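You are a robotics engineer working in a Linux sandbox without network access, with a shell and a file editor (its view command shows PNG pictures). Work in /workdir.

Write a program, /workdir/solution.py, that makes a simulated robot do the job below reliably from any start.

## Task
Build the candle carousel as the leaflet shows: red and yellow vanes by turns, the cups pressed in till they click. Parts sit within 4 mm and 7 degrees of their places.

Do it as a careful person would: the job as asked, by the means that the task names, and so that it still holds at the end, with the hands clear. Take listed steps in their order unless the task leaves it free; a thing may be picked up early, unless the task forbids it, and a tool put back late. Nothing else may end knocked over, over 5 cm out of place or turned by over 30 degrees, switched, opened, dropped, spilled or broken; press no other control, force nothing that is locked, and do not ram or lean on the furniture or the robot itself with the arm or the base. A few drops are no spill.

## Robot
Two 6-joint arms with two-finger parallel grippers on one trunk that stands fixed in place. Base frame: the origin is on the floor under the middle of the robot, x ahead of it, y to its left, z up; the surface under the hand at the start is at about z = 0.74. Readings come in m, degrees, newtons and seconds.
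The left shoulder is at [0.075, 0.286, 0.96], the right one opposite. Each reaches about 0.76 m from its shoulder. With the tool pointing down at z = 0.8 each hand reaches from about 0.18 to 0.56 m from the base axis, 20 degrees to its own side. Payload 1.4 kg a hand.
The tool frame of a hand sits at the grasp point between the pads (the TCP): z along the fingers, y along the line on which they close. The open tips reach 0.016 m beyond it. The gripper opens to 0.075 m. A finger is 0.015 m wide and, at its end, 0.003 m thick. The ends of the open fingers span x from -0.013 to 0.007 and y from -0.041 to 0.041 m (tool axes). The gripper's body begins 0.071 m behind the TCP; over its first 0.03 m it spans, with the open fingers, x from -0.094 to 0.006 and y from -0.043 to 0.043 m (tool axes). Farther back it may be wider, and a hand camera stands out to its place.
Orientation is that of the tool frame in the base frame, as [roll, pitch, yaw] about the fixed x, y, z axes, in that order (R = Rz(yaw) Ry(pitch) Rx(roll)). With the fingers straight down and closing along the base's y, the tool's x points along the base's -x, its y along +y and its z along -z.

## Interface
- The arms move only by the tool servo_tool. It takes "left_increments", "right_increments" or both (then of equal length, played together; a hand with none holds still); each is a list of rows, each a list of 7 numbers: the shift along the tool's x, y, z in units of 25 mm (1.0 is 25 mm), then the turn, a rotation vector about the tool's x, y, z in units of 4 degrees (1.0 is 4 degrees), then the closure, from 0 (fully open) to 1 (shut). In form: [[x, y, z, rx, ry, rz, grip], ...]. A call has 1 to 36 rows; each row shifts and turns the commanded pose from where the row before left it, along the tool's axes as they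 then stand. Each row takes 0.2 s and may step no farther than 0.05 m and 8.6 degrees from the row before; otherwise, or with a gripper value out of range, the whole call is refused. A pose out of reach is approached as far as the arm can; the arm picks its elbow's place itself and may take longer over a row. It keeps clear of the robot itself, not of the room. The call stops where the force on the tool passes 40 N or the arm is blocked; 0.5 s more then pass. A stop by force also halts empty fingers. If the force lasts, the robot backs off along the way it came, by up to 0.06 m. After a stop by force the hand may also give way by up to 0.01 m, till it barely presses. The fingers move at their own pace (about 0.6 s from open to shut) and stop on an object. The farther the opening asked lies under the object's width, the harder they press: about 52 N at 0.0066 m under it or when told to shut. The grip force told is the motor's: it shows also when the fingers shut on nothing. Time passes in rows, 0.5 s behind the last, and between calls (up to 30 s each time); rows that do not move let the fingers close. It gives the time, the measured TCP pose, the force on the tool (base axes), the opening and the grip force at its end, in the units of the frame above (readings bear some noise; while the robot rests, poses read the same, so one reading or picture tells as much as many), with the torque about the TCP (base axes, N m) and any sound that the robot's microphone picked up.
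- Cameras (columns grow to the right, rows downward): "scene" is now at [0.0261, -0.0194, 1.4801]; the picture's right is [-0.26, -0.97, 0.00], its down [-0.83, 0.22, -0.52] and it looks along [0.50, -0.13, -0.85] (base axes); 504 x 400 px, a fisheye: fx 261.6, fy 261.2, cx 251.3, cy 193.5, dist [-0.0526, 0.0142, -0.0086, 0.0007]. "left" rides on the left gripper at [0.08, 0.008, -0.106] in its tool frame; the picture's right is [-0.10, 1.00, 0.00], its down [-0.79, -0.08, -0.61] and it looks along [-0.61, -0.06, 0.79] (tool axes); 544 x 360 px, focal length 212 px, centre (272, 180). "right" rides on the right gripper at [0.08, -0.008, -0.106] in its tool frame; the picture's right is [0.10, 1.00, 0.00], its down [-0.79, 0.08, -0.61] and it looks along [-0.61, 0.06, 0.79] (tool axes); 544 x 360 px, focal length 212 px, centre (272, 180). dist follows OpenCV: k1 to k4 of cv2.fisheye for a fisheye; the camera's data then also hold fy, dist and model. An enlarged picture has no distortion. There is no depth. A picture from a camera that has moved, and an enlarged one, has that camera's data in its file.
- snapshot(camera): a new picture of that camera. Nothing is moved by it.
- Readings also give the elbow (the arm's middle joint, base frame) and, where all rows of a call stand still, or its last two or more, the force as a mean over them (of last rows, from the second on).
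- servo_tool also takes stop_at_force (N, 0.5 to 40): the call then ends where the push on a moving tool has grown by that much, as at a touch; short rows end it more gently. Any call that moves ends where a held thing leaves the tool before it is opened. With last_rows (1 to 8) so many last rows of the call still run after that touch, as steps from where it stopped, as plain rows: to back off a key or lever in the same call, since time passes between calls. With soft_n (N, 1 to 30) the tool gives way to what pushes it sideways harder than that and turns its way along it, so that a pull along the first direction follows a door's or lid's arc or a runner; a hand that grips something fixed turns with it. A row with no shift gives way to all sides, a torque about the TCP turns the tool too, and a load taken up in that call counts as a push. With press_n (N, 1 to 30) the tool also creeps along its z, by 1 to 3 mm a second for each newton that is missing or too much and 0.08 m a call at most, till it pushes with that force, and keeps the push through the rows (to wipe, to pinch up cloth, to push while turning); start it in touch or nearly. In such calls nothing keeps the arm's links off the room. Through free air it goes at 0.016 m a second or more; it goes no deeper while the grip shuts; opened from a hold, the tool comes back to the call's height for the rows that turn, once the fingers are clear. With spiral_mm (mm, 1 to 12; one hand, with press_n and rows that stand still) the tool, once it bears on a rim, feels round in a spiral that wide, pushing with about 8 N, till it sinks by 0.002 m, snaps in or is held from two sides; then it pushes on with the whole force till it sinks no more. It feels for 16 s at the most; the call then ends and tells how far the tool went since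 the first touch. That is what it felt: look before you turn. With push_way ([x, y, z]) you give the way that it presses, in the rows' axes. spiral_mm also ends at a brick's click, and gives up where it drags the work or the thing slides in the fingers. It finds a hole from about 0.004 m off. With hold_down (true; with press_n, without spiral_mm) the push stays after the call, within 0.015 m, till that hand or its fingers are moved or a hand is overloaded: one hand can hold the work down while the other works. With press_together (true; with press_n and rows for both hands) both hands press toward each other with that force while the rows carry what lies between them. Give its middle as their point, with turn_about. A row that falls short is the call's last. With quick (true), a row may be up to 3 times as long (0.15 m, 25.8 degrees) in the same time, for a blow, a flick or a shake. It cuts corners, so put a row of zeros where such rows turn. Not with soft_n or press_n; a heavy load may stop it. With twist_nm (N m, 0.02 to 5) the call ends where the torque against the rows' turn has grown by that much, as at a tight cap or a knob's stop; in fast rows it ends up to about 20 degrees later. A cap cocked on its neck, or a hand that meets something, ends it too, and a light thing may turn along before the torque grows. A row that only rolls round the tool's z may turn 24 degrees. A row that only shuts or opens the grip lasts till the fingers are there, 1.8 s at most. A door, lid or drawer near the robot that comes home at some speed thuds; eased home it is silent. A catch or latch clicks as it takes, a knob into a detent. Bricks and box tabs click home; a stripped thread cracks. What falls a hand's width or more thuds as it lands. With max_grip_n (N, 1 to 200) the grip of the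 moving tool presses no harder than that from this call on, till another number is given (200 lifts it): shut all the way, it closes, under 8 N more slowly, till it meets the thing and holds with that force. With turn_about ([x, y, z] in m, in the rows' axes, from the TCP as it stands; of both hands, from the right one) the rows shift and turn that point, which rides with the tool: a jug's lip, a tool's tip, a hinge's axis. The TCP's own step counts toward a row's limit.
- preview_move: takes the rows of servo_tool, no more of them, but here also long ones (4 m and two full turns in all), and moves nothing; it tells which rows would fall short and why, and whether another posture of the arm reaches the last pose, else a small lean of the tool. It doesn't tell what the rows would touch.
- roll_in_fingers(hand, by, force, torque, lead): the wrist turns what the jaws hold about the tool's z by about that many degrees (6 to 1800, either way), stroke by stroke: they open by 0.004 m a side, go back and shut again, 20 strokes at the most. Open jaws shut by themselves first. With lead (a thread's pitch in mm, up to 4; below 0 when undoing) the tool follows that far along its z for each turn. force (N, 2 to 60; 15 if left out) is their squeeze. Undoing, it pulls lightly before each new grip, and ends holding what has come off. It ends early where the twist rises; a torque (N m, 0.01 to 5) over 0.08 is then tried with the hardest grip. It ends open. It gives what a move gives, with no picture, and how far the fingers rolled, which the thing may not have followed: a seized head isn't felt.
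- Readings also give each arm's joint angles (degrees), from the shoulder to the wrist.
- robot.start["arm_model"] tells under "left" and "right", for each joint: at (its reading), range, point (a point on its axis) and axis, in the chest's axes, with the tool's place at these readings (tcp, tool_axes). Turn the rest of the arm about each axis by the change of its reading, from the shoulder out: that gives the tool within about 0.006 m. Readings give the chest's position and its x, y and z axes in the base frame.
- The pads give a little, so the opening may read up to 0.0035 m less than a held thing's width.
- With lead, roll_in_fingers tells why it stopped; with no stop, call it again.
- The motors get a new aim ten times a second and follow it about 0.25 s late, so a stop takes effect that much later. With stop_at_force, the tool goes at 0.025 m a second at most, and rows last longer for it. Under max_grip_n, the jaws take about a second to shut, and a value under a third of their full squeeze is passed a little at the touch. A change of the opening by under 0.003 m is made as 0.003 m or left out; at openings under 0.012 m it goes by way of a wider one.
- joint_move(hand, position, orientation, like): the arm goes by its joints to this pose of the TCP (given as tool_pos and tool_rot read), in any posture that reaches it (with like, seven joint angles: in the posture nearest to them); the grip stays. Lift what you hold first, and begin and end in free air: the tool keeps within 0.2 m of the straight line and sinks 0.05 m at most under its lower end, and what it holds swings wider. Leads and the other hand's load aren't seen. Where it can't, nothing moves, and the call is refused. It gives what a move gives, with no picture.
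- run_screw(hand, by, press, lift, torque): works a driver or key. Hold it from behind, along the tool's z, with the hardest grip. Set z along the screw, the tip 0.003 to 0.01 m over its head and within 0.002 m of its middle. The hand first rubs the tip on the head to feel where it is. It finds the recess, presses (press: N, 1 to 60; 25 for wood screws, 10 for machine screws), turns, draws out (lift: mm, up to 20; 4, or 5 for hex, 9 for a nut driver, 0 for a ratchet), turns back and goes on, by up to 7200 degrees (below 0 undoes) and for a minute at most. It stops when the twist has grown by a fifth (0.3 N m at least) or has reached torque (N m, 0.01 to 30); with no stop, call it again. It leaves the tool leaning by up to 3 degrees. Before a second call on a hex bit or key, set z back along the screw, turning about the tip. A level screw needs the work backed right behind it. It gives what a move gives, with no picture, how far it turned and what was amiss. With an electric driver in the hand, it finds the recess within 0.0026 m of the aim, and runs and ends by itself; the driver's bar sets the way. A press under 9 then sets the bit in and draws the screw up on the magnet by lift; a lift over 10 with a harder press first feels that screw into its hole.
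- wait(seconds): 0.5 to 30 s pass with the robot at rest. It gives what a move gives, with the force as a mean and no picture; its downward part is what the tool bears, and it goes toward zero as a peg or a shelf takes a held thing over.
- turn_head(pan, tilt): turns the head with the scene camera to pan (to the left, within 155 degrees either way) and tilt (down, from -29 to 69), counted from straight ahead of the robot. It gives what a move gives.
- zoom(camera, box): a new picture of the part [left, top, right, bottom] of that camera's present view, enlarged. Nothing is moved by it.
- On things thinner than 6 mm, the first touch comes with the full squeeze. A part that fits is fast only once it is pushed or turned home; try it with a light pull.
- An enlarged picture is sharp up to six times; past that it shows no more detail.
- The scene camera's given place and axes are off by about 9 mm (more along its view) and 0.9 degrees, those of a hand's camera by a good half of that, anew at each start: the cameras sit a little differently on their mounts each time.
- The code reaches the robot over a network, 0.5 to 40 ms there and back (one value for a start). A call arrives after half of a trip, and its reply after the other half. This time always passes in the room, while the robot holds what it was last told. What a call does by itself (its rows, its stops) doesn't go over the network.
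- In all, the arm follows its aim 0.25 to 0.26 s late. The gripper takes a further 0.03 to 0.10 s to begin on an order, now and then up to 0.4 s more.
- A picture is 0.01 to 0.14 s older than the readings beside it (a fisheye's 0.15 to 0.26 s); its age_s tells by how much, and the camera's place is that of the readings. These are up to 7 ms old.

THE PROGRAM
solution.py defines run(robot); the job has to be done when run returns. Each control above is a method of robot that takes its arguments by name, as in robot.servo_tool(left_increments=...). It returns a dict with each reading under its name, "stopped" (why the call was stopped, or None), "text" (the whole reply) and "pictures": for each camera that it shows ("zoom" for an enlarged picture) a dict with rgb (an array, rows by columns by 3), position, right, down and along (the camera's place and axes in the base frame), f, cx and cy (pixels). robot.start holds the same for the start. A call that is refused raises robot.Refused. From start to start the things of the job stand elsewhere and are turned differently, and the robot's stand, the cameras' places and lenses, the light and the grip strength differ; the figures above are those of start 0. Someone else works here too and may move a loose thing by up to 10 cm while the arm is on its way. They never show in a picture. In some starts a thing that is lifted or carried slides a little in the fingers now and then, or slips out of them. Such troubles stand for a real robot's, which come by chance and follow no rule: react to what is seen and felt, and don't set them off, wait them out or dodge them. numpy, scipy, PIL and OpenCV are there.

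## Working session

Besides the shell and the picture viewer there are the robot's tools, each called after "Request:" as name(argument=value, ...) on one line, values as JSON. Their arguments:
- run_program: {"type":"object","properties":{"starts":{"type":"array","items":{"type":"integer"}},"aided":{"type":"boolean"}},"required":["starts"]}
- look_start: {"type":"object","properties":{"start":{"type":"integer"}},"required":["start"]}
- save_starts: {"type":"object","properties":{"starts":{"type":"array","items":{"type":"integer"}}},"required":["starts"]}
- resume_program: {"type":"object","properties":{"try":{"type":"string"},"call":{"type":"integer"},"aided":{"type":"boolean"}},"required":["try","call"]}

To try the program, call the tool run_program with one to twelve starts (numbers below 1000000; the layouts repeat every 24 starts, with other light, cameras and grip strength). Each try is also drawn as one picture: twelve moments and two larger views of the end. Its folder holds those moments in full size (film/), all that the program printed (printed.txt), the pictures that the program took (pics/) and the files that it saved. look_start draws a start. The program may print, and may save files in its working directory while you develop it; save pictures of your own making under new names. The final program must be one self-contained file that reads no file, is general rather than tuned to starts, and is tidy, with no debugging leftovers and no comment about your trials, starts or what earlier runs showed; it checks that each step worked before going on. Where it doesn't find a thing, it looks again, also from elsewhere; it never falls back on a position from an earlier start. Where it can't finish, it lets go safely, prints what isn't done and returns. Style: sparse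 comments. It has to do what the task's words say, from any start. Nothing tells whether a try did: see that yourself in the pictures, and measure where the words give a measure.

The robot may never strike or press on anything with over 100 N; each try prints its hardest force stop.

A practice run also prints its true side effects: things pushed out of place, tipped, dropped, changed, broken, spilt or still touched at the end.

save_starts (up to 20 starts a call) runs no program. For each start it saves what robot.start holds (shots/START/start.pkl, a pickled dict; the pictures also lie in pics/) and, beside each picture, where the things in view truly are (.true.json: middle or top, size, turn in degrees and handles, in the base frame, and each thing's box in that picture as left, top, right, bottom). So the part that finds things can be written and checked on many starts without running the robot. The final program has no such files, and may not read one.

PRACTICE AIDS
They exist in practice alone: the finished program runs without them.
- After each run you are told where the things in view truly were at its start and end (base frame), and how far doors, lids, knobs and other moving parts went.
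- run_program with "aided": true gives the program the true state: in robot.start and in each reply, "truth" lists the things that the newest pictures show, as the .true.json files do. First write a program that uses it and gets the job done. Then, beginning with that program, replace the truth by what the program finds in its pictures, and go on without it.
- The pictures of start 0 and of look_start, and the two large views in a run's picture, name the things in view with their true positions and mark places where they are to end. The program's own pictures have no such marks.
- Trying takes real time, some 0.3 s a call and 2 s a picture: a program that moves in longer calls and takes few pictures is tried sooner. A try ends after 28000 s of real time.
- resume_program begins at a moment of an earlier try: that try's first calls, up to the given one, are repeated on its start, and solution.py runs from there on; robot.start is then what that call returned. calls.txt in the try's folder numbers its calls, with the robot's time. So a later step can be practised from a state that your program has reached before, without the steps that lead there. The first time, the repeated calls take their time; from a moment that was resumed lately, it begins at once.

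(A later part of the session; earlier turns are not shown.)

```bash
cd /workdir && wc -l src/*.py dev/*.py && cat src/a_geom.py src/b_parts.py
```

```text
   302 src/a_geom.py
   128 src/b_parts.py
   217 src/c_fit.py
   130 src/d_arm.py
   112 src/e_world.py
   229 src/f_motion.py
    91 src/g_cell.py
   301 src/h_find.py
   203 src/i_look.py
   216 src/j_grips.py
   173 src/k_moves.py
    69 src/l_job.py
     7 dev/a_.py
    42 dev/basic.py
     4 dev/build.py
    18 dev/calib.py
    19 dev/close.py
     9 dev/ed.py
    28 dev/fit_base.py
    34 dev/fit_boards.py
    39 dev/fit_close.py
    28 dev/fit_finger.py
    25 dev/fit_finger2.py
    21 dev/fit_k.py
    44 dev/fit_kin.py
    41 dev/fit_lathes.py
    46 dev/fit_vane.py
    26 dev/fit_vane0.py
    23 dev/fit_vane2.py
    69 dev/hdr.py
    48 dev/kin.py
    24 dev/mont.py
    82 dev/rec.py
    16 dev/replay.py
     6 dev/show.py
    32 dev/stats.py
    12 dev/t_bad.py
    15 dev/t_find.py
     7 dev/t_hub.py
     7 dev/t_list.py
    29 dev/t_plan.py
    13 dev/t_rest.py
    10 dev/t_route.py
    11 dev/t_take.py
    16 dev/t_why.py
    54 dev/tools.py
    23 dev/view_balls.py
    17 dev/view_hand.py
     8 dev/world.py
    22 dev/x_cal.py
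    24 dev/x_close.py
     9 dev/x_main.py
    37 dev/x_one.py
    28 dev/x_prev.py
     5 dev/x_survey.py
  3249 total
"""Builds the candle carousel: turntable, pumpkins, cups, candles, hub, red vanes, yellow vanes."""
import functools
import itertools

import cv2
import numpy as np
from scipy.sparse.csgraph import dijkstra
from scipy.spatial.distance import cdist
from scipy.spatial.transform import Rotation

MM = 1e-3
TABLE_Z = 0.74
UP = np.array([0.0, 0.0, 1.0])
HANDS = ("left", "right")


# ---------------------------------------------------------------- rigid motions

def unit(v):
    v = np.asarray(v, float)
    return v / (np.linalg.norm(v, axis=-1, keepdims=True) + 1e-12)


def cross(a, b):
    a, b = np.asarray(a), np.asarray(b)
    return a[..., [1, 2, 0]] * b[..., [2, 0, 1]] - a[..., [2, 0, 1]] * b[..., [1, 2, 0]]


def skew(v):
    return np.array([[0, -v[2], v[1]], [v[2], 0, -v[0]], [-v[1], v[0], 0.0]])


def exp_rot(v):
    return cv2.Rodrigues(np.array(v, float))[0]


def log_rot(R):
    v = 0.5 * np.array([R[2, 1] - R[1, 2], R[0, 2] - R[2, 0], R[1, 0] - R[0, 1]])
    s, c = np.linalg.norm(v), 0.5 * (np.trace(R) - 1)
    if c < -0.9:
        return Rotation.from_matrix(R).as_rotvec()
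    return v * (np.arctan2(s, c) / s if s > 1e-9 else 1.0)


def frame(p=(0, 0, 0), R=None):
    T = np.eye(4)
    T[:3, 3] = p
    if R is not None:
        T[:3, :3] = R
    return T


def turn(axis, degrees):
    axis = np.eye(3)["xyz".index(axis)] if isinstance(axis, str) else unit(axis)
    return frame(R=exp_rot(axis * np.radians(degrees)))


def shift(x=0.0, y=0.0, z=0.0):
    return frame((x, y, z))


def inv(T):
    return frame(-T[:3, :3].T @ T[:3, 3], T[:3, :3].T)


def apply(T, P):
    return np.asarray(P) @ T[:3, :3].T + T[:3, 3]


def nudge(T, d):
    """T shifted by d[:3] and turned about its own origin by d[3:], both in the outer axes."""
    return frame(T[:3, 3] + d[:3], exp_rot(d[3:]) @ T[:3, :3])


def gap(A, B):
    """The nudge that takes B to A."""
    return np.concatenate([A[:3, 3] - B[:3, 3], log_rot(A[:3, :3] @ B[:3, :3].T)])


def angle(a, b):
    return float(np.degrees(np.arccos(np.clip(unit(a) @ unit(b), -1, 1))))


def swing(a, b):
    """The shortest rotation that takes direction a to direction b."""
    axis = cross(unit(a), unit(b))
    if np.linalg.norm(axis) < 1e-9:
        axis = cross(a, [0.48, 0.6, 0.64])
    return exp_rot(unit(axis) * np.radians(angle(a, b)))


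def heading(v):
    return float(np.degrees(np.arctan2(v[1], v[0])))


def wrap(degrees, period=360.0):
    return (degrees + period / 2) % period - period / 2


def spread(mm, degrees):
    """Information matrix of a pose known to so many mm and degrees."""
    s = np.concatenate([np.broadcast_to(mm, 3) * MM, np.radians(np.broadcast_to(degrees, 3))])
    return np.diag(1 / s ** 2)


# ---------------------------------------------------------------- solids

class Outline:
    """Signed distance to a plane polygon, from a table."""

    def __init__(self, polygon):
        self.lo = polygon.min(0) - 0.004
        self.hi = polygon.max(0) + 0.004
        self.cell = max(0.2 * MM, (self.hi - self.lo).max() / 700)
        mask = np.zeros(np.ceil((self.hi - self.lo) / self.cell).astype(int)[::-1] + 2, np.uint8)
        cv2.fillPoly(mask, [np.round((polygon - self.lo) / self.cell * 16).astype(np.int32)], 1, shift=4)
        self.table = self.cell * (cv2.distanceTransform(1 - mask, cv2.DIST_L2, 5)
                                  - cv2.distanceTransform(mask, cv2.DIST_L2, 5) + mask)

    def __call__(self, x, y):
        cx, cy = np.clip(x, self.lo[0], self.hi[0]), np.clip(y, self.lo[1], self.hi[1])
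        d = self.table[((cy - self.lo[1]) / self.cell + 0.5).astype(int), ((cx - self.lo[0]) / self.cell + 0.5).astype(int)]
        out = np.hypot(x - cx, y - cy)
        return np.where(out > 0, np.maximum(np.hypot(out, d), out + 0.004), d)


class Solid:
    """Vertices, and edges with the normals of their two faces; a sharp edge shows also inside the silhouette."""
    outline, rough = None, 0.15 * MM

    def finish(self, paint, vertices, edges, first, second, sharp, place=None):
        self.paint = paint
        self.place = np.eye(4) if place is None else place
        self.back = inv(self.place)
        R = self.place[:3, :3]
        self.vertices = apply(self.place, vertices)
        self.edges, self.sharp = np.array(edges), np.array(sharp, bool)
        self.first, self.second = np.array(first) @ R.T, np.array(second) @ R.T

    def seen_edges(self, eye):
        """Edges that face the eye, and for those on the silhouette the outward normal."""
        ray = eye - self.vertices[self.edges].mean(1)
        a, b = (self.first * ray).sum(1) > 0, (self.second * ray).sum(1) > 0
        keep = (a != b) | (self.sharp & a)
        return np.nonzero(keep)[0], ((self.first + self.second) * (a != b)[:, None])[keep]

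    def skin(self, spacing):
        ends = self.vertices[self.edges]
        n = int(np.linalg.norm(ends[:, 1] - ends[:, 0], axis=1).max() / spacing * 2) + 2
        t = np.linspace(0, 1, n)[:, None, None]
        P = (ends[:, 0] * (1 - t) + ends[:, 1] * t).reshape(-1, 3)
        return P[np.unique(np.round(P / spacing).astype(int), axis=0, return_index=True)[1]]


class Lathe(Solid):
    """A profile of (radius, height, sharp) in mm, from the axis below to the axis above, true to `rough` mm."""

    def __init__(self, paint, profile, sides=48, rough=0.15):
        profile, self.rough = np.array(profile, float), rough * MM
        self.profile = p = profile[:, :2] * MM
        step = np.diff(p, axis=0)
        normal = unit(np.c_[step[:, 1], -step[:, 0]])
        phi = np.arange(sides) * 2 * np.pi / sides

        def around(rz, at):
            return np.c_[rz[0] * np.cos(at), rz[0] * np.sin(at), np.full(sides, rz[1])]

        k, half = np.arange(sides), np.pi / sides
        edges, first, second, sharp = [], [], [], []
        for i in range(len(p) - 1):
            edges.append(np.c_[i * sides + k, (i + 1) * sides + k])
            first.append(around(normal[i], phi - half))
            second.append(around(normal[i], phi + half))
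            sharp += [False] * sides
            if i:
                edges.append(np.c_[i * sides + k, i * sides + (k + 1) % sides])
                first.append(around(normal[i - 1], phi + half))
                second.append(around(normal[i], phi + half))
                sharp += [profile[i, 2] > 0] * sides
        self.finish(paint, np.vstack([around(rz, phi) for rz in p]), np.vstack(edges), np.vstack(first),
                    np.vstack(second), sharp)

    def distance(self, P):
        if self.outline is None:
            self.outline = Outline(np.vstack([self.profile, self.profile[::-1] * [-1, 1]]))
        return self.outline(np.hypot(P[..., 0], P[..., 1]), P[..., 2])


class Plate(Solid):
    """An anticlockwise polygon in mm with a thickness, set at a place."""

    def __init__(self, paint, polygon, thickness, place=None, sharp=True):
        self.polygon = p = np.array(polygon, float) * MM
        self.half = thickness * MM / 2
        n = len(p)
        step = np.roll(p, -1, 0) - p
        side = unit(np.c_[step[:, 1], -step[:, 0], np.zeros(n)])
        before, top = np.roll(side, 1, 0), np.tile(UP, (n, 1))
        k = np.arange(n)
        corners = (side * before).sum(1) < 0.5
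        self.finish(paint, np.vstack([np.c_[p, np.full(n, z)] for z in (-self.half, self.half)]),
                    np.vstack([np.c_[k, (k + 1) % n], n + np.c_[k, (k + 1) % n], np.c_[k, k + n]]),
                    np.vstack([side, side, side]), np.vstack([-top, top, before]),
                    np.concatenate([np.full(2 * n, sharp), corners & sharp]), place)

    def distance(self, P):
        if self.outline is None:
            self.outline = Outline(self.polygon)
        P = apply(self.back, P)
        a, b = self.outline(P[..., 0], P[..., 1]), np.abs(P[..., 2]) - self.half
        return np.hypot(np.maximum(a, 0), np.maximum(b, 0)) + np.minimum(np.maximum(a, b), 0)


class Finger(Solid):
    """Sections of (z, front x, back x, thickness) in mm from root to tip; the inner face lies at y = side * inner."""

    def __init__(self, sections, inner, side):
        self.sections, self.inner, self.side = np.array(sections, float) * MM, inner, side
        rings = np.array([[(xf, inner, z), (xf, inner + t, z), (xb, inner + t, z), (xb, inner, z)]
                          for z, xf, xb, t in self.sections])
        faces = unit(cross(np.roll(rings, -1, 1)[:-1] - rings[:-1], rings[1:] - rings[:-1]))
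        faces = np.concatenate([faces, np.tile(UP, (1, 4, 1))])
        edges, first, second = [], [], []
        for i, k in itertools.product(range(len(rings) - 1), range(4)):
            edges += [(4 * i + k, 4 * i + 4 + k), (4 * i + 4 + k, 4 * i + 4 + (k + 1) % 4)]
            first += [faces[i, k]] * 2
            second += [faces[i, k - 1], faces[i + 1, k]]
        flip = np.array([1, side, 1])
        self.finish("hand", rings.reshape(-1, 3) * flip, edges, first * flip, second * flip, [False] * len(edges))

    def distance(self, P):
        x, y, z = P[..., 0], P[..., 1] * self.side - self.inner, P[..., 2]
        front, back, thick = (np.interp(z, self.sections[:, 0], self.sections[:, i]) for i in (1, 2, 3))
        d = np.array([np.maximum(x - front, 0.7 * (back - x)), np.maximum(-y, 0.93 * (y - thick)),
                      np.maximum(z - self.sections[-1, 0], self.sections[0, 0] - z)])
        return np.sqrt((np.maximum(d, 0) ** 2).sum(0)) + np.minimum(d.max(0), 0)


class Mouths(Solid):
    """Rims of holes in a top face, as anticlockwise polygons in mm."""

    def __init__(self, polygons, z):
        n = len(polygons[0])
        k = np.arange(n)
        self.vertices = np.vstack([np.c_[p, np.full(n, z)] for p in polygons]) * MM
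        self.edges = np.vstack([i * n + np.c_[k, (k + 1) % n] for i in range(len(polygons))])
        self.paint = "hole"

    def seen_edges(self, eye):
        keep = np.nonzero(unit(eye - self.vertices[self.edges[:, 0]])[:, 2] > 0.2)[0]
        step = self.vertices[self.edges[keep, 1]] - self.vertices[self.edges[keep, 0]]
        return keep, cross(step, UP)


class Shape:
    def __init__(self, solids, mouths=()):
        self.solids = list(solids)
        self.drawn = self.solids + list(mouths)
        corners = np.vstack([s.vertices for s in self.solids])
        self.centre = (corners.min(0) + corners.max(0)) / 2
        self.half = (corners.max(0) - corners.min(0)) / 2
        self.radius = np.linalg.norm(corners - self.centre, axis=1).max()
        self.skins = {}

    def distance(self, P):
        return np.min([s.distance(P) for s in self.solids], axis=0)

    def skin(self, spacing):
        if spacing not in self.skins:
            self.skins[spacing] = np.vstack([s.skin(spacing) for s in self.solids])
        return self.skins[spacing]

    def blocks(self, eye, P, skip=1.5 * MM, depth=0.25 * MM):
        """Which points are hidden from the eye by this shape."""
        length = np.linalg.norm(eye - P, axis=1)
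        ray = (eye - P) / length[:, None]
        mid = ((self.centre - P) * ray).sum(1)
        half = np.sqrt(np.maximum(self.radius ** 2 - ((self.centre - P) ** 2).sum(1) + mid ** 2, 0))
        t, end = np.maximum(mid - half, skip), np.minimum(mid + half, length)
        hidden = np.zeros(len(P), bool)
        live = np.nonzero(t < end)[0]
        for step in range(40):
            if not len(live):
                break
            d = self.distance(P[live] + ray[live] * t[live, None])
            hidden[live[d < -depth]] = True
            t[live] += np.maximum(d, (0.8 + 0.06 * step) * MM)
            live = live[(d >= -depth) & (t[live] < end[live])]
        return hidden


def circle(x, y, r, sides=24):
    phi = np.arange(sides) * 2 * np.pi / sides
    return np.c_[x + r * np.cos(phi), y + r * np.sin(phi)]


def oblong(x, y, length, width):
    return np.array([[-1, -1], [1, -1], [1, 1], [-1, 1]]) * [length / 2, width / 2] + [x, y]


def ring_of(polygon, count):
    return [polygon @ turn("z", 360 * i / count)[:2, :2].T for i in range(count)]


# ---------------------------------------------------------------- the kit, in mm; a part's origin is its foot

def rounded(length, width, r):
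    corners = ((1, 1), (-1, 1), (-1, -1), (1, -1))
    return np.vstack([circle(sx * (length / 2 - r), sy * (width / 2 - r), r, 16)[np.arange(4 * i, 4 * i + 5) % 16]
                      for i, (sx, sy) in enumerate(corners)])


def board(length, width, holes, radius):
    return Shape([Plate("wood", rounded(length, width, 9.5), 20, shift(z=0.01))],
                 [Mouths([circle(holes, y, radius) for y in (-75, 0, 75)], 20)])


def row_of(x, z):
    return [shift(x * MM, y * MM, z * MM) for y in (-75, 0, 75)]


def around(x, z, count):
    return [turn("z", 360 * i / count) @ shift(x * MM, 0, z * MM) for i in range(count)]


LEAF_SIDE = [(0, 7.8), (1.2, 12), (3, 13.8), (5.5, 14.1), (10, 12.7), (14.5, 11.6), (17.5, 12.6), (21, 17.2), (23.5, 21),
             (26, 21.9), (29, 20.3), (33, 17.5), (36.5, 17.2), (40, 19.7), (43, 22.7), (45.5, 23.9), (48, 22.9),
             (52, 18.9), (56, 16), (60, 16.2), (65, 17.7), (68, 17.3), (71, 13.8), (74.5, 6), (78, 0.9), (82, 1.1)]
LEAF = shift(26.6 * MM, 0, 27.2 * MM) @ turn("x", -30.5)


def vane(colour):
    stem = [(-3.8, 0), (3.8, 0), (4.6, 0.9), (4.6, 14.2), (18.2, 14.2), (36, 23.1), (36, 30.8), (-5.9, 30.9), (-5.9, 14.2),
            (-4.6, 14.2), (-4.6, 0.9)]
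    leaf = [(x, -y) for x, y in LEAF_SIDE] + [(85.6, 0)] + LEAF_SIDE[::-1]
    return Shape([Plate("wood", stem, 4.8, turn("x", 90)), Plate(colour, leaf, 1.5, LEAF, sharp=False)])


BASE = Shape([Lathe("wood", [(0, 3, 0), (122, 3, 0), (122, 20, 1), (0, 20, 0)], 96),
              Lathe("metal", [(0, 20, 0), (8.15, 20, 1), (8.15, 23.4, 1), (2.8, 23.4, 0), (2.8, 91, 0), (0.8, 98, 0),
                              (0, 98, 0)], 24)],
             [Mouths(ring_of(circle(96.1, 0, 5.5), 3), 20)])
TURNTABLE = Shape([Lathe("green", [(0, 0, 0), (61, 0, 1), (61, 12, 1), (0, 12, 0)]),
                   Lathe("wood", [(0, 12, 0), (10.6, 12, 1), (10.3, 87, 0), (11.6, 95, 0), (10.3, 101, 0), (10, 159.3, 0),
                                  (8.5, 164, 0), (11, 170.3, 0), (11, 175.2, 1), (6, 175.2, 1), (6, 189.3, 0), (4.8, 191.2, 1),
                                  (0, 191.2, 0)], rough=0.25)],
                  [Mouths(ring_of(circle(41, 0, 4.7), 3), 12)])
PUMPKIN = Shape([Lathe("orange", [(0, 15, 0), (10, 15, 0), (12.9, 17, 0), (15.2, 21, 0), (16.3, 25, 0), (16.3, 29, 0),
                                  (15.6, 33, 0), (13.4, 37, 0), (10.5, 39.4, 0), (7, 40, 0), (0, 38, 0)], 24, 0.7),
                 Lathe("wood", [(0, 0, 0), (3.2, 0, 0), (4, 1, 0), (4, 11.2, 0), (11, 11.2, 1), (11, 15.2, 1), (0, 15.2, 0)]),
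                 Lathe("stalk", [(0, 38, 0), (2.9, 39, 0), (1.7, 45, 0), (0, 48, 0)], 12, 1.2)])
CUP = Shape([Lathe("brass", [(0, 0, 0), (4.2, 0, 0), (5, 1.2, 0), (5, 11, 0), (16.7, 11, 0), (19, 13.6, 1), (12, 15.6, 1),
                             (12, 34.6, 1), (9.3, 34.6, 1), (8.35, 33.6, 1), (8.35, 18.6, 1), (0, 18.6, 0)])])
CANDLE = Shape([Lathe("wax", [(0, 0, 0), (7.2, 0, 0), (8, 1, 0), (8, 72.5, 0), (7.2, 73.7, 1), (0, 74, 0)], 32),
                Lathe("wick", [(0, 74, 0), (0.6, 74, 0), (0.6, 82, 0), (0, 82, 0)], 6)])
HUB = Shape([Lathe("wood", [(0, 0, 0), (29, 0, 0), (29, 16.6, 1), (0, 16.6, 0)]),
             Lathe("dark", [(0, 16.6, 0), (9.6, 16.6, 1), (7, 21, 0), (10.9, 26, 0), (10.9, 30, 0), (9, 31, 0),
                            (8.4, 39.7, 0), (0.3, 48, 0), (0, 48, 0)], 24, 0.3)],
            [Mouths(ring_of(oblong(20.6, 0, 9.3, 5.3), 6), 16.6)])
LEAFLET = Shape([Plate("paper", [(0, 0), (175, 0), (175, 260), (148, 260)], 424, turn("x", 90))])
BOARDS = [(board(200, 220, -75, 5.3), {"cup": row_of(-75, 9.5), "candle": row_of(-17, 6), "vane": row_of(36, 6)}),
          (board(120, 200, -34.6, 4.2), {"pumpkin": row_of(-34.6, 9.3), "vane": row_of(27, 6)})]


class Kind:
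    """`paint` finds it, in a patch of at least `area` mm2 about `spot`. It lies at one of the `rests`, given as roll and
    pitch, or near one of the `leanings`; a turn by `period` about its axis doesn't show."""

    def __init__(self, name, shape, count, paint, area, spot, rests, leanings, period=None):
        self.name, self.shape, self.count, self.paint, self.area = name, shape, count, paint, area
        self.spot, self.period, self.family = np.array(spot) * MM, period, name.split()[-1]
        self.rests, self.leanings = ([r if np.ndim(r) else (r, 0) for r in rolls] for rolls in (rests, leanings))


VANE_LIES = ([(41, 10.5), (53, 6)],
             [(0, 0), (25, 5), (85, 5), (120, 0), (150, 0), (180, 0), (-144, 0), (-90, 0), (-45, 10), (30, -15), (60, -15),
              (100, -15), (-120, -15), (-170, -15)])
KINDS = {k.name: k for k in (
    Kind("turntable", TURNTABLE, 1, "green", 2500, (0, 0, 12), (0, 106), (), 120),
    Kind("pumpkin", PUMPKIN, 3, "orange", 250, (0, 0, 28), (0, 72), (100, 138)),
    Kind("cup", CUP, 3, "brass", 200, (0, 0, 19), (0, 42, 108, 180), (25, 75)),
    Kind("candle", CANDLE, 3, "wax", 150, (0, 0, 55), (0, 90), (75, 105)),
    Kind("hub", HUB, 1, "wood", 700, (0, 0, 14), (0, 90, 132), (), 60),
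    Kind("red vane", vane("red"), 3, "red", 200, (68, 0, 28), *VANE_LIES),
    Kind("yellow vane", vane("yellow"), 3, "yellow", 200, (68, 0, 28), *VANE_LIES))}

FINGER = [(-30, 9.1, -37.2, 12.8), (-13.2, 8.5, -27.3, 6.5), (16, 6.8, -6, 2.55)]
FINGER_ROOT = [(-70, 9, -94, 28), (-58, 8.5, -88, 24), (-48, 8.5, -62, 20)]
FULL_OPENING = 0.075


def fingers(opening, whole=False):
    return Shape([Finger(FINGER_ROOT * whole + FINGER, opening / 2 + 0.7 * MM, side) for side in (1, -1)])


# ---------------------------------------------------------------- colours

WOOD_RGB, TABLE_RGB = np.array([200, 168, 124]), np.array([128, 97, 76])
# From pale to deep, as log(red / green) and log(green / blue), and the width of that band.
TINTS = {"wood": (0.13, 0.24, 0.25, 0.55, 0.06), "yellow": (0.17, 0.5, 0.28, 1.35, 0.065),
         "orange": (0.44, 0.5, 0.75, 1.45, 0.1), "red": (0.42, 0.0, 1.25, 0.25, 0.12),
         "green": (-0.05, 0.25, -0.16, 0.65, 0.08), "brass": (0.15, 0.6, 0.6, 1.7, 0.17),
         "wax": (0.0, 0.02, 0.08, 0.15, 0.06), "paper": (-0.02, -0.08, 0.04, 0.02, 0.07),
         "stalk": (0.08, 0.25, 0.2, 0.6, 0.1)}


def tint(paint, rgb):
    """How well the colours pass for that paint, from 0 to 1."""
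    u0, v0, u1, v1, width = TINTS[paint]
    c = np.log(rgb + 4)
    u, v, du, dv = c[..., 0] - c[..., 1] - u0, c[..., 1] - c[..., 2] - v0, u1 - u0, v1 - v0
    t = np.clip((u * du + v * dv) / (du * du + dv * dv), 0, 1)
    return 1 / (1 + (((u - t * du) ** 2 + (v - t * dv) ** 2) / width ** 2) ** 2)


def plausible(paint, inner, outer, rim):
    """How likely an edge with these colours on its two sides is one of that paint."""
    if paint == "hole":
        return (inner.sum(-1) < 0.85 * outer.sum(-1)) * 1.0
    if paint == "hand":
        grey = np.abs(inner[..., 0] - inner[..., 2]) < 15 + 0.25 * inner[..., 0]
        return np.where(inner.sum(-1) < outer.sum(-1), 1.0, 0.3) * np.where(grey, 1.0, 0.3)
    if paint not in TINTS:
        return np.ones(inner.shape[:2])
    mine, beyond = tint(paint, inner), tint(paint, outer)
    if paint == "brass":
        mine = np.maximum(mine, inner[..., 0] > 225)
    if paint == "wood":
        return 0.35 + 0.65 * np.where(rim, mine, np.maximum(mine, beyond))
    return (0.15 + 0.85 * np.where(rim, mine, np.maximum(mine, beyond))) * (1 - 0.4 * beyond * rim)
```

```bash
cd /workdir && cat src/c_fit.py src/d_arm.py src/e_world.py
```

```text
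# ---------------------------------------------------------------- fitting shapes to pictures

class Picture:
    """A picture without distortion; an enlarged one is turned against its camera, whose given pose is `whole`."""

    def __init__(self, data, gains=(1, 1, 1), whole=None):
        self.rgb = cv2.GaussianBlur(np.asarray(data["rgb"], np.float32), (0, 0), 0.8) * np.float32(gains)
        self.f, self.centre = data["f"], np.array([data["cx"], data["cy"]]) - 0.5
        self.size = np.array(self.rgb.shape[1::-1])
        self.told = camera_pose(data)
        self.turned = np.eye(4) if whole is None else frame(R=whole[:3, :3].T @ self.told[:3, :3])

    def project(self, P):
        return P[..., :2] / np.maximum(P[..., 2:], 1e-3) * self.f + self.centre

    def ray(self, u):
        u = (np.asarray(u, float) - self.centre) / self.f
        return unit(np.concatenate([u, np.ones(u.shape[:-1] + (1,))], -1))

    def holds(self, u, margin=3):
        return ((u > margin) & (u < self.size - 1 - margin)).all(-1)

    def sample(self, u, image=None):
        u = np.float32(u)
        return cv2.remap(self.rgb if image is None else image, u[..., 0], u[..., 1], cv2.INTER_LINEAR,
                         borderMode=cv2.BORDER_REPLICATE)


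def lens_of(data):
    return {**data, "rgb": None, "size": np.array(data["rgb"].shape[1::-1], float)}


def camera_pose(data):
    axes = np.array([data["right"], data["down"], data["along"]], float).T
    return frame(data["position"], Rotation.from_matrix(axes).as_matrix())


class Guess:
    """A pose being estimated, with what was known of it before; without that it is fixed."""

    def __init__(self, pose, known=None, favour=0.0, holder=None):
        self.pose, self.prior, self.known = pose.copy(), pose.copy(), known
        self.favour, self.holder = favour, holder
        self.covariance = np.zeros((6, 6))


class Sight:
    """One shape, at `seat` on the body, in one picture; `screens` are the things that may hide it."""

    def __init__(self, picture, camera, shape, body, screens=(), count=220, seat=np.eye(4)):
        self.picture, self.camera, self.shape, self.body = picture, camera, shape, body
        self.screens, self.count, self.seat = screens, count, seat
        self.points = np.zeros((0, 3))
        self.score = self.gain = 0.0

    def lens(self):
        return self.camera.pose @ self.picture.turned

    def relative(self):
        return inv(self.lens()) @ self.body.pose @ self.seat

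    def trace(self):
        """Spreads points over the edges that the camera should see."""
        pic, T = self.picture, self.relative()
        eye = inv(T)[:3, 3]
        ends, outward, solid, edge = [], [], [], []
        for i, s in enumerate(self.shape.drawn):
            keep, out = s.seen_edges(eye)
            ends.append(s.vertices[s.edges[keep]])
            outward.append(out)
            solid.append(np.full(len(keep), i))
            edge.append(keep)
        ends, outward, solid, edge = (np.concatenate(x) for x in (ends, outward, solid, edge))
        seen = apply(T, ends)
        u = pic.project(seen)
        step = u[:, 1] - u[:, 0]
        usable = (seen[..., 2] > 0.02).all(1) & (u.max(1) > 0).all(1) & (u.min(1) < pic.size).all(1)
        length = np.linalg.norm(step, axis=1) * usable
        weight = length * np.array([3.0 if s.paint == "hole" else 1.0 for s in self.shape.drawn])[solid]
        total = np.cumsum(weight)
        self.spacing = max(2.0, total[-1] / self.count)
        at = np.arange(self.spacing / 2, total[-1], self.spacing)
        k = np.searchsorted(total, at)
        t = (1 - (total[k] - at) / weight[k])[:, None]
        P = ends[k, 0] * (1 - t) + ends[k, 1] * t
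        keep = pic.holds(pic.project(apply(T, P)))
        keep[keep] = ~self.shape.blocks(eye, P[keep])
        self.unscreened = int(keep.sum())
        world = apply(self.body.pose @ self.seat, P)
        for screen in self.screens:
            if keep.any():
                back = inv(screen.pose)
                keep[keep] = ~screen.shape.blocks(apply(back, self.camera.pose[:3, 3]), apply(back, world[keep]),
                                                  2 * MM, -0.4 * MM)
        k, self.points, self.along = k[keep], P[keep], t[keep]
        self.solid, self.edge = solid[k], edge[k]
        self.rough = np.array([s.rough for s in self.shape.drawn])[self.solid]
        normal = unit(step[k][:, ::-1] * [1, -1])
        self.pixels = pic.project(apply(T, self.points))
        side = ((pic.project(apply(T, self.points + 1e-4 * outward[k])) - self.pixels) * normal).sum(1)
        self.normal = normal * np.where(side < 0, -1, 1)[:, None]
        self.rim = np.abs(outward[k]).sum(1) > 0

    def strength(self, reach):
        """How much each place along each point's normal looks like that point's edge."""
        steps = np.arange(-reach - 3, reach + 4)
        line = self.pixels[:, None] + self.normal[:, None] * steps[:, None]
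        aside = 1.5 * self.normal[:, None, ::-1] * [1, -1]
        colour = (self.picture.sample(line - aside) + self.picture.sample(line) + self.picture.sample(line + aside)) / 3
        slope = (colour[:, 4:-2] - colour[:, 2:-4]) / 2
        grey = slope.mean(-1)
        size = np.sqrt(grey ** 2 + 2 * ((slope - grey[..., None]) ** 2).sum(-1))
        inner, outer = colour[:, :-6], colour[:, 6:]
        contrast = size / (1.5 + 0.012 * (inner + outer).mean(-1))
        trust = np.ones_like(size)
        for i in np.unique(self.solid):
            m = self.solid == i
            trust[m] = plausible(self.shape.drawn[i].paint, inner[m], outer[m], self.rim[m, None])
        return size, trust * contrast ** 2 / (1 + contrast ** 2)

    def match(self, reach):
        self.trace()
        if not len(self.points):
            return
        size, quality = self.strength(reach)
        a, b, c = size[:, :-2], size[:, 1:-1], size[:, 2:]
        quality = quality[:, 1:-1] * ((b >= a) & (b > c)) * (0.6 + 0.4 * b / (size.max(1, keepdims=True) + 1e-6))
        offset = np.arange(1 - reach, reach) + 0.5 * (a - c) / np.minimum(a - 2 * b + c, -1e-6)
        best = np.argsort(-quality, axis=1)[:, :4]
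        self.quality = np.take_along_axis(quality, best, 1)
        self.offset = np.take_along_axis(offset, best, 1) * (self.quality > 0)

    def pull(self, sigma):
        """Residuals in pixels, their weights, and how they change with a nudge of the body or the camera."""
        X = apply(self.relative(), self.points)
        miss = self.offset - ((self.picture.project(X) - self.pixels) * self.normal).sum(1)[:, None]
        scale = self.picture.f / X[:, 2]
        rough = ((self.rough + 0.1 * MM) * scale)[:, None]
        like = self.quality * np.exp(-0.5 * miss ** 2 / (sigma ** 2 + rough ** 2))
        total = like.sum(1) + 1e-9
        self.support = (self.quality * np.exp(-0.5 * miss ** 2 / (1.4 ** 2 + rough ** 2))).max(1)
        self.score = float(self.support.mean())
        self.gain = (self.score + self.body.favour - 0.35) * len(X) * self.spacing
        grad = np.c_[self.normal, -(self.normal * X[:, :2]).sum(1) / X[:, 2]] * scale[:, None]
        grad = grad @ self.lens()[:3, :3].T
        lever = apply(self.seat, self.points) @ self.body.pose[:3, :3].T
        sight = X @ self.lens()[:3, :3].T
        noise = 0.6 ** 2 + (self.rough * scale) ** 2 + (0.25 * sigma) ** 2
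        weight = total / (total + 0.15) / noise * min(1.0, 50 / len(X), self.spacing / 8)
        return (like * miss).sum(1) / total, weight, np.c_[grad, cross(lever, grad)], -np.c_[grad, cross(sight, grad)]


def adjust(sights, reaches=(12, 6, 4)):
    """Moves the free poses until the shapes' edges lie on the pictures' edges."""
    free = list({id(g): g for s in sights for g in (s.camera, s.body) if g.known is not None}.values())
    slot = {id(g): slice(6 * i, 6 * i + 6) for i, g in enumerate(free)}
    for reach in reaches:
        for s in sights:
            s.match(reach)
            s.score = s.gain = 0.0
        for sigma in np.maximum(1.0, reach * np.array([0.5, 0.35, 0.25, 0.2])):
            H, b = np.zeros((6 * len(free),) * 2), np.zeros(6 * len(free))
            for g in free:
                H[slot[id(g)], slot[id(g)]] += g.known
                b[slot[id(g)]] += g.known @ gap(g.prior, g.pose)
            for s in sights:
                if len(s.points):
                    residual, weight, by_body, by_camera = s.pull(sigma)
                    J = np.zeros((len(residual), len(b)))
                    for g, part in ((s.body, by_body), (s.camera, by_camera)):
                        if g.known is not None:
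                            J[:, slot[id(g)]] += part
                    H += J.T @ (J * weight[:, None])
                    b += J.T @ (residual * weight)
            covariance = np.linalg.inv(H)
            step = covariance @ b
            for g in free:
                g.pose = nudge(g.pose, step[slot[id(g)]])
                g.covariance = covariance[slot[id(g)], slot[id(g)]]


def slide(sight, reach):
    """The shift in pixels that best lays the shape's edges on the picture, by trying all up to `reach`."""
    sight.trace()
    if len(sight.points) < 10:
        return np.zeros(2)
    pic = sight.picture
    shrink = max(1, int(np.ceil(reach / 16)))
    small = cv2.GaussianBlur(pic.rgb, (0, 0), 0.7 * shrink)
    ticks = np.arange(-reach, reach + 1, shrink)
    shifts = np.stack(np.meshgrid(ticks, ticks), -1).reshape(-1, 2)
    m = slice(None, None, max(1, len(sight.points) // 100))
    at = sight.pixels[m, None] + shifts
    out = sight.normal[m, None] * (1 + shrink)
    inner, outer = pic.sample(at - out, small), pic.sample(at + out, small)
    contrast = np.linalg.norm(inner - outer, axis=-1) / (12 + 0.12 * (inner + outer).mean(-1))
    quality = contrast ** 2 / (1 + contrast ** 2)
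    solid, rim = sight.solid[m], sight.rim[m]
    for i in np.unique(solid):
        k = solid == i
        quality[k] *= plausible(sight.shape.drawn[i].paint, inner[k], outer[k], rim[k, None])
    total = np.where(pic.holds(at), quality, 0.2).mean(0) * (1 - 0.05 * (shifts ** 2).sum(1) / reach ** 2)
    return shifts[np.argmax(total)].astype(float)


def snap_to(sight, reach, mover, level=False):
    """Moves the body or the camera by the best shift, across the line of sight or on the level."""
    du = slide(sight, reach)
    if len(sight.points):
        depth = apply(sight.relative(), sight.points)[:, 2].mean()
        d = sight.lens()[:3, :2] @ du * depth / sight.picture.f
        ray = unit(apply(sight.body.pose @ sight.seat, sight.points.mean(0)) - sight.camera.pose[:3, 3])
        if level and ray[2] < -0.45:
            d = d - ray * d[2] / ray[2]
        mover.pose = shift(*(d if mover is sight.body else -d)) @ mover.pose


# ---------------------------------------------------------------- the arms

def turns(axis, degrees):
    a = np.radians(degrees)
    i, j = (axis + 1) % 3, (axis + 2) % 3
    T = np.tile(np.eye(4), np.shape(a) + (1, 1))
    T[..., i, i] = T[..., j, j] = np.cos(a)
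    T[..., j, i], T[..., i, j] = np.sin(a), -np.sin(a)
    return T


class Linkage:
    """The arm as its motors read it. Joints: swivel, shoulder, elbow, wrist pitch, wrist side, roll."""
    AXES = (2, 1, 1, 1, 0, 2)
    SQUARE = np.array([0, 0, 90, 90, 90, 0.0])

    def __init__(self, model, chest):
        used = [i for i, a in enumerate(model["axis"]) if np.any(a)]
        at, limits, point, axis = (np.array(model[k], float)[used] for k in ("at", "range", "point", "axis"))
        moved, points, signs = np.eye(4), [], []
        for i in range(6):
            points.append(apply(moved, point[i]))
            signs.append(np.sign((moved[:3, :3] @ axis[i])[self.AXES[i]]))
            moved = moved @ frame(point[i]) @ turn(axis[i], self.SQUARE[i] - at[i]) @ frame(-point[i])
        wrist = np.array([points[5][0], points[0][1], points[4][2]])
        points[0][2] = points[1][2]
        self.root = chest @ frame(points[0])
        self.links = [(b - a) * [1, 0, 1] for a, b in zip(points[:4], points[1:4] + [wrist])]
        self.tool = frame((apply(moved, model["tcp"]) - wrist) * [1, 0, 1], np.diag([-1.0, 1, -1]))
        self.limits = np.sort((limits - self.SQUARE[:, None]) * np.array(signs)[:, None], axis=1)

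    def chain(self, q, root):
        T, frames = root, []
        for i, axis in enumerate(self.AXES):
            if 0 < i < 5:
                T = T @ frame(self.links[i - 1])
            T = T @ turns(axis, q[..., i])
            frames.append(T)
        return frames

    def pose(self, q):
        return self.chain(q, self.root)[-1] @ self.tool

    def solve(self, W):
        """Joint angles for wrist frames given in the root's axes; NaN beyond reach."""
        swivel = np.degrees(np.arctan2(W[..., 1, 3], W[..., 0, 3]))
        W = turns(2, -swivel) @ W
        side = -np.arcsin(np.clip(W[..., 1, 2], -1, 1))
        pitch = np.arctan2(W[..., 0, 2], W[..., 2, 2])
        roll = np.arctan2(W[..., 1, 0], W[..., 1, 1])
        shoulder, upper, fore, drop = (v[2] + 1j * v[0] for v in self.links)
        aim = W[..., 2, 3] + 1j * W[..., 0, 3] - drop * np.exp(1j * pitch) - shoulder
        cos = (np.abs(aim) ** 2 - abs(upper) ** 2 - abs(fore) ** 2) / (2 * abs(upper) * abs(fore))
        elbow = np.where(np.abs(cos) < 1, np.arccos(np.clip(cos, -1, 1)), np.nan) - np.angle(fore / upper)
        lift = np.angle(aim) - np.angle(upper + fore * np.exp(1j * elbow))
        bend = wrap(np.degrees(pitch - lift - elbow) + 90) - 90
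        return np.stack([swivel, np.degrees(lift), np.degrees(elbow), bend, np.degrees(side), np.degrees(roll)], -1)

    def angles(self, T):
        return self.solve(inv(self.root) @ T @ inv(self.tool))


class ArmModel(Linkage):
    """Where the tool truly is: joint offsets, root and tool offsets and sag, learnt from pictures."""

    def __init__(self, model, chest):
        super().__init__(model, chest)
        self.forget()

    def forget(self):
        self.errors = np.concatenate([np.zeros(18), [0.15, 0.08, 0.15]])
        self.doubt = np.diag(np.concatenate([[1, 1.2, 1, 2, 2, 2.5], [22, 18, 6, 0.5, 0.5, 0.8],
                                             [2, 2, 2, 0.4, 0.4, 0.4], [0.2, 0.2, 0.2]]) ** 2)

    def offsets(self, errors):
        scale = np.array([MM] * 3 + [np.pi / 180] * 3)
        return nudge(self.root, errors[6:12] * scale), self.tool @ nudge(np.eye(4), errors[12:18] * scale)

    def slack(self, q, errors):
        upper, fore, hand = np.moveaxis(np.radians(np.cumsum(q[..., 1:4], -1)), -1, 0)
        load = np.stack([1.2 * np.sin(upper) + 0.9 * np.cos(fore), 0.9 * np.cos(fore), -1.5 * np.sin(hand)], -1)
        out = np.zeros(np.shape(q)) + errors[:6]
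        out[..., 1:4] += load * errors[18:]
        return out

    def frames(self, q, errors=None):
        errors = self.errors if errors is None else errors
        root, tool = self.offsets(errors)
        frames = self.chain(q + self.slack(q, errors), root)
        return frames + [frames[-1] @ tool]

    def true_pose(self, q):
        return self.frames(q)[-1]

    def joints_for(self, T):
        root, tool = self.offsets(self.errors)
        q = self.solve(inv(root) @ T @ inv(tool))
        return q - self.slack(q, self.errors)

    def room(self, q):
        """Degrees left before the nearest joint limit; -inf beyond reach."""
        return np.nan_to_num(np.minimum(q - self.limits[:, 0], self.limits[:, 1] - q).min(-1), nan=-np.inf)

    def jacobian(self, q, point):
        frames = self.frames(q)
        axes = np.array([T[:3, a] for T, a in zip(frames, self.AXES)])
        return np.hstack([cross(axes, point - np.array([T[:3, 3] for T in frames[:6]])), axes]).T

    def linearised(self, q, mount):
        seen = self.true_pose(q) @ mount
        H = np.array([gap(self.frames(q, self.errors + 0.01 * e)[-1] @ mount, seen) for e in np.eye(21)]).T / 0.01
        J = self.jacobian(q, seen[:3, 3]) * np.radians([0.14, 0.04, 0.04, 0.05, 0.06, 0.06])
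        return seen, H, J @ J.T + np.linalg.inv(spread(0.4, 0.06))

    def expect(self, q, mount):
        seen, H, play = self.linearised(q, mount)
        return Guess(seen, np.linalg.inv(H @ self.doubt @ H.T + play))

    def learn(self, q, mount, camera):
        """Takes in a camera pose that was fitted starting from `expect`."""
        seen, H, play = self.linearised(q, mount)
        gain = self.doubt @ H.T @ np.linalg.inv(H @ self.doubt @ H.T + play)
        self.errors = self.errors + gain @ gap(camera.pose, seen)
        self.doubt = self.doubt - gain @ (H @ self.doubt @ H.T + play - camera.covariance) @ gain.T


def tool_reading(reply, hand):
    return frame(reply[hand + "_tool_pos"], Rotation.from_euler("xyz", reply[hand + "_tool_rot"], degrees=True).as_matrix())


# ---------------------------------------------------------------- keeping clear

def ball_row(a, b, radius, count):
    return [(*p, radius) for p in np.linspace(a, b, count)]


def finger_balls():
    z, front, back, thick = np.array(FINGER_ROOT + FINGER).T
    balls = []
    for at, count in ((15, 4), (10, 4), (4, 5), (-3, 5), (-11, 6), (-20, 5), (-30, 4), (-42, 4), (-58, 4)):
        r = np.interp(at, z, thick) / 2
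        balls += ball_row((np.interp(at, z, front) - r, r, at), (np.interp(at, z, back) + r, r, at), r, count)
    return np.array(balls) * MM


FINGER_BALLS = finger_balls()
PALM_BALLS = MM * np.array(
    [(x, y, -80, 15) for x in (-6, -31, -56, -81) for y in (-32, -11, 11, 32)] + [(-80, 0, -102, 18)]
    + ball_row((-44, 0, -105), (-44, 0, -140), 32, 2) + ball_row((-5, 0, -120), (68, 0, -119), 8, 7))
LINK_BALLS = {1: MM * np.array(ball_row((0, 0, 90), (0, 0, 264), 48, 4)),
              2: MM * np.array(ball_row((55, 0, 55), (245, 0, 60), 42, 5)),
              3: MM * np.array(ball_row((10, 0, -35), (5, 0, -70), 40, 2)),
              4: MM * np.array(ball_row((0, 0, 0), (60, 0, 0), 38, 3))}
FAR = 0.04


def hand_balls(opening, hand):
    lens = MM * np.array([90, 8 if hand == "left" else -8, -118, 17])
    balls = np.vstack([FINGER_BALLS, FINGER_BALLS * [1, -1, 1, 1], PALM_BALLS, lens])
    moving = np.repeat([0.5, -0.5, 0], [len(FINGER_BALLS), len(FINGER_BALLS), len(PALM_BALLS) + 1])
    return balls[:, :3] + np.multiply.outer(np.multiply.outer(opening, moving), [0, 1, 0]), balls[:, 3]


def carry(T, P):
    """Points P in each of the frames T."""
    return P @ np.swapaxes(T[..., :3, :3], -1, -2) + T[..., None, :3, 3]


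def clearance(centres, radii, things):
    """For each set of balls, the least distance to the table and the things, up to FAR."""
    least = np.minimum((centres[..., 2] - radii).min(-1) - TABLE_Z, FAR)
    lo, hi = centres.min((0, 1)) - radii.max() - FAR, centres.max((0, 1)) + radii.max() + FAR
    for thing in things:
        a, b = thing.bounds()
        if (a < hi).all() and (b > lo).all():
            reach = radii + FAR
            near = np.ones(centres.shape[:2], bool)
            for k in range(3):
                near &= (centres[..., k] > a[k] - reach) & (centres[..., k] < b[k] + reach)
            i, j = np.nonzero(near)
            np.minimum.at(least, i, thing.shape.distance(apply(inv(thing.pose), centres[i, j])) - radii[j] - thing.margin)
    return least


def body_distance(P):
    """How far the points are from the robot's plate, the arms' columns and the head's pole."""
    x, y, z = P[..., 0], np.abs(P[..., 1]), P[..., 2]
    plate = np.hypot(np.maximum(x - 0.168, 0), np.maximum(z - 0.865, 0))
    column = np.hypot(x - 0.03, y - 0.3) - np.where(z < 1.04, 0.092, 0.06)
    return np.minimum(np.minimum(plate, column), np.hypot(x, y) - 0.07)


class Balls:
    def __init__(self, centres, radii):
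        self.centres, self.radii = centres, radii

    def blocks(self, eye, P, *_):
        length = np.linalg.norm(P - eye, axis=1, keepdims=True)
        to = self.centres - eye
        along = (P - eye) / length @ to.T
        return (((to ** 2).sum(1) - along ** 2 < self.radii ** 2) & (along > 0.08) & (along < length)).any(1)


class Thing:
    """`state` is "loose", "held", "set" (in its place) or "scenery"; `margin` is kept clear besides."""

    def __init__(self, name, shape, pose, state="loose", margin=0.0):
        self.name, self.shape, self.pose, self.state, self.margin = name, shape, pose, state, margin
        self.kind, self.holder = KINDS.get(name), None
        self.parent = self.socket = self.seat = None

    def middle(self):
        return apply(self.pose, self.shape.centre)

    def bounds(self):
        half = np.abs(self.pose[:3, :3]) @ self.shape.half + self.margin
        return self.middle() - half, self.middle() + half


def route(start, goal, nodes, clear_between, lengths):
    """The shortest way over some of the nodes; steps are tried only when they lie on it."""
    nodes = np.vstack([start, goal, nodes])
    cost = lengths(nodes[:, None] - nodes) + 0.03
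    tried = set()
    for _ in range(400):
        before = dijkstra(cost, indices=1, return_predecessors=True)[1]
        way = [0]
        while way[-1] > 1 or len(way) == 1:
            way.append(before[way[-1]])
        if way[-1] != 1:
            return None
        for a, b in zip(way, way[1:]):
            if (a, b) not in tried:
                if not clear_between(nodes[a], nodes[b]):
                    cost[a, b] = cost[b, a] = 0
                    break
                tried.add((a, b))
        else:
            return nodes[way]
    return None
```

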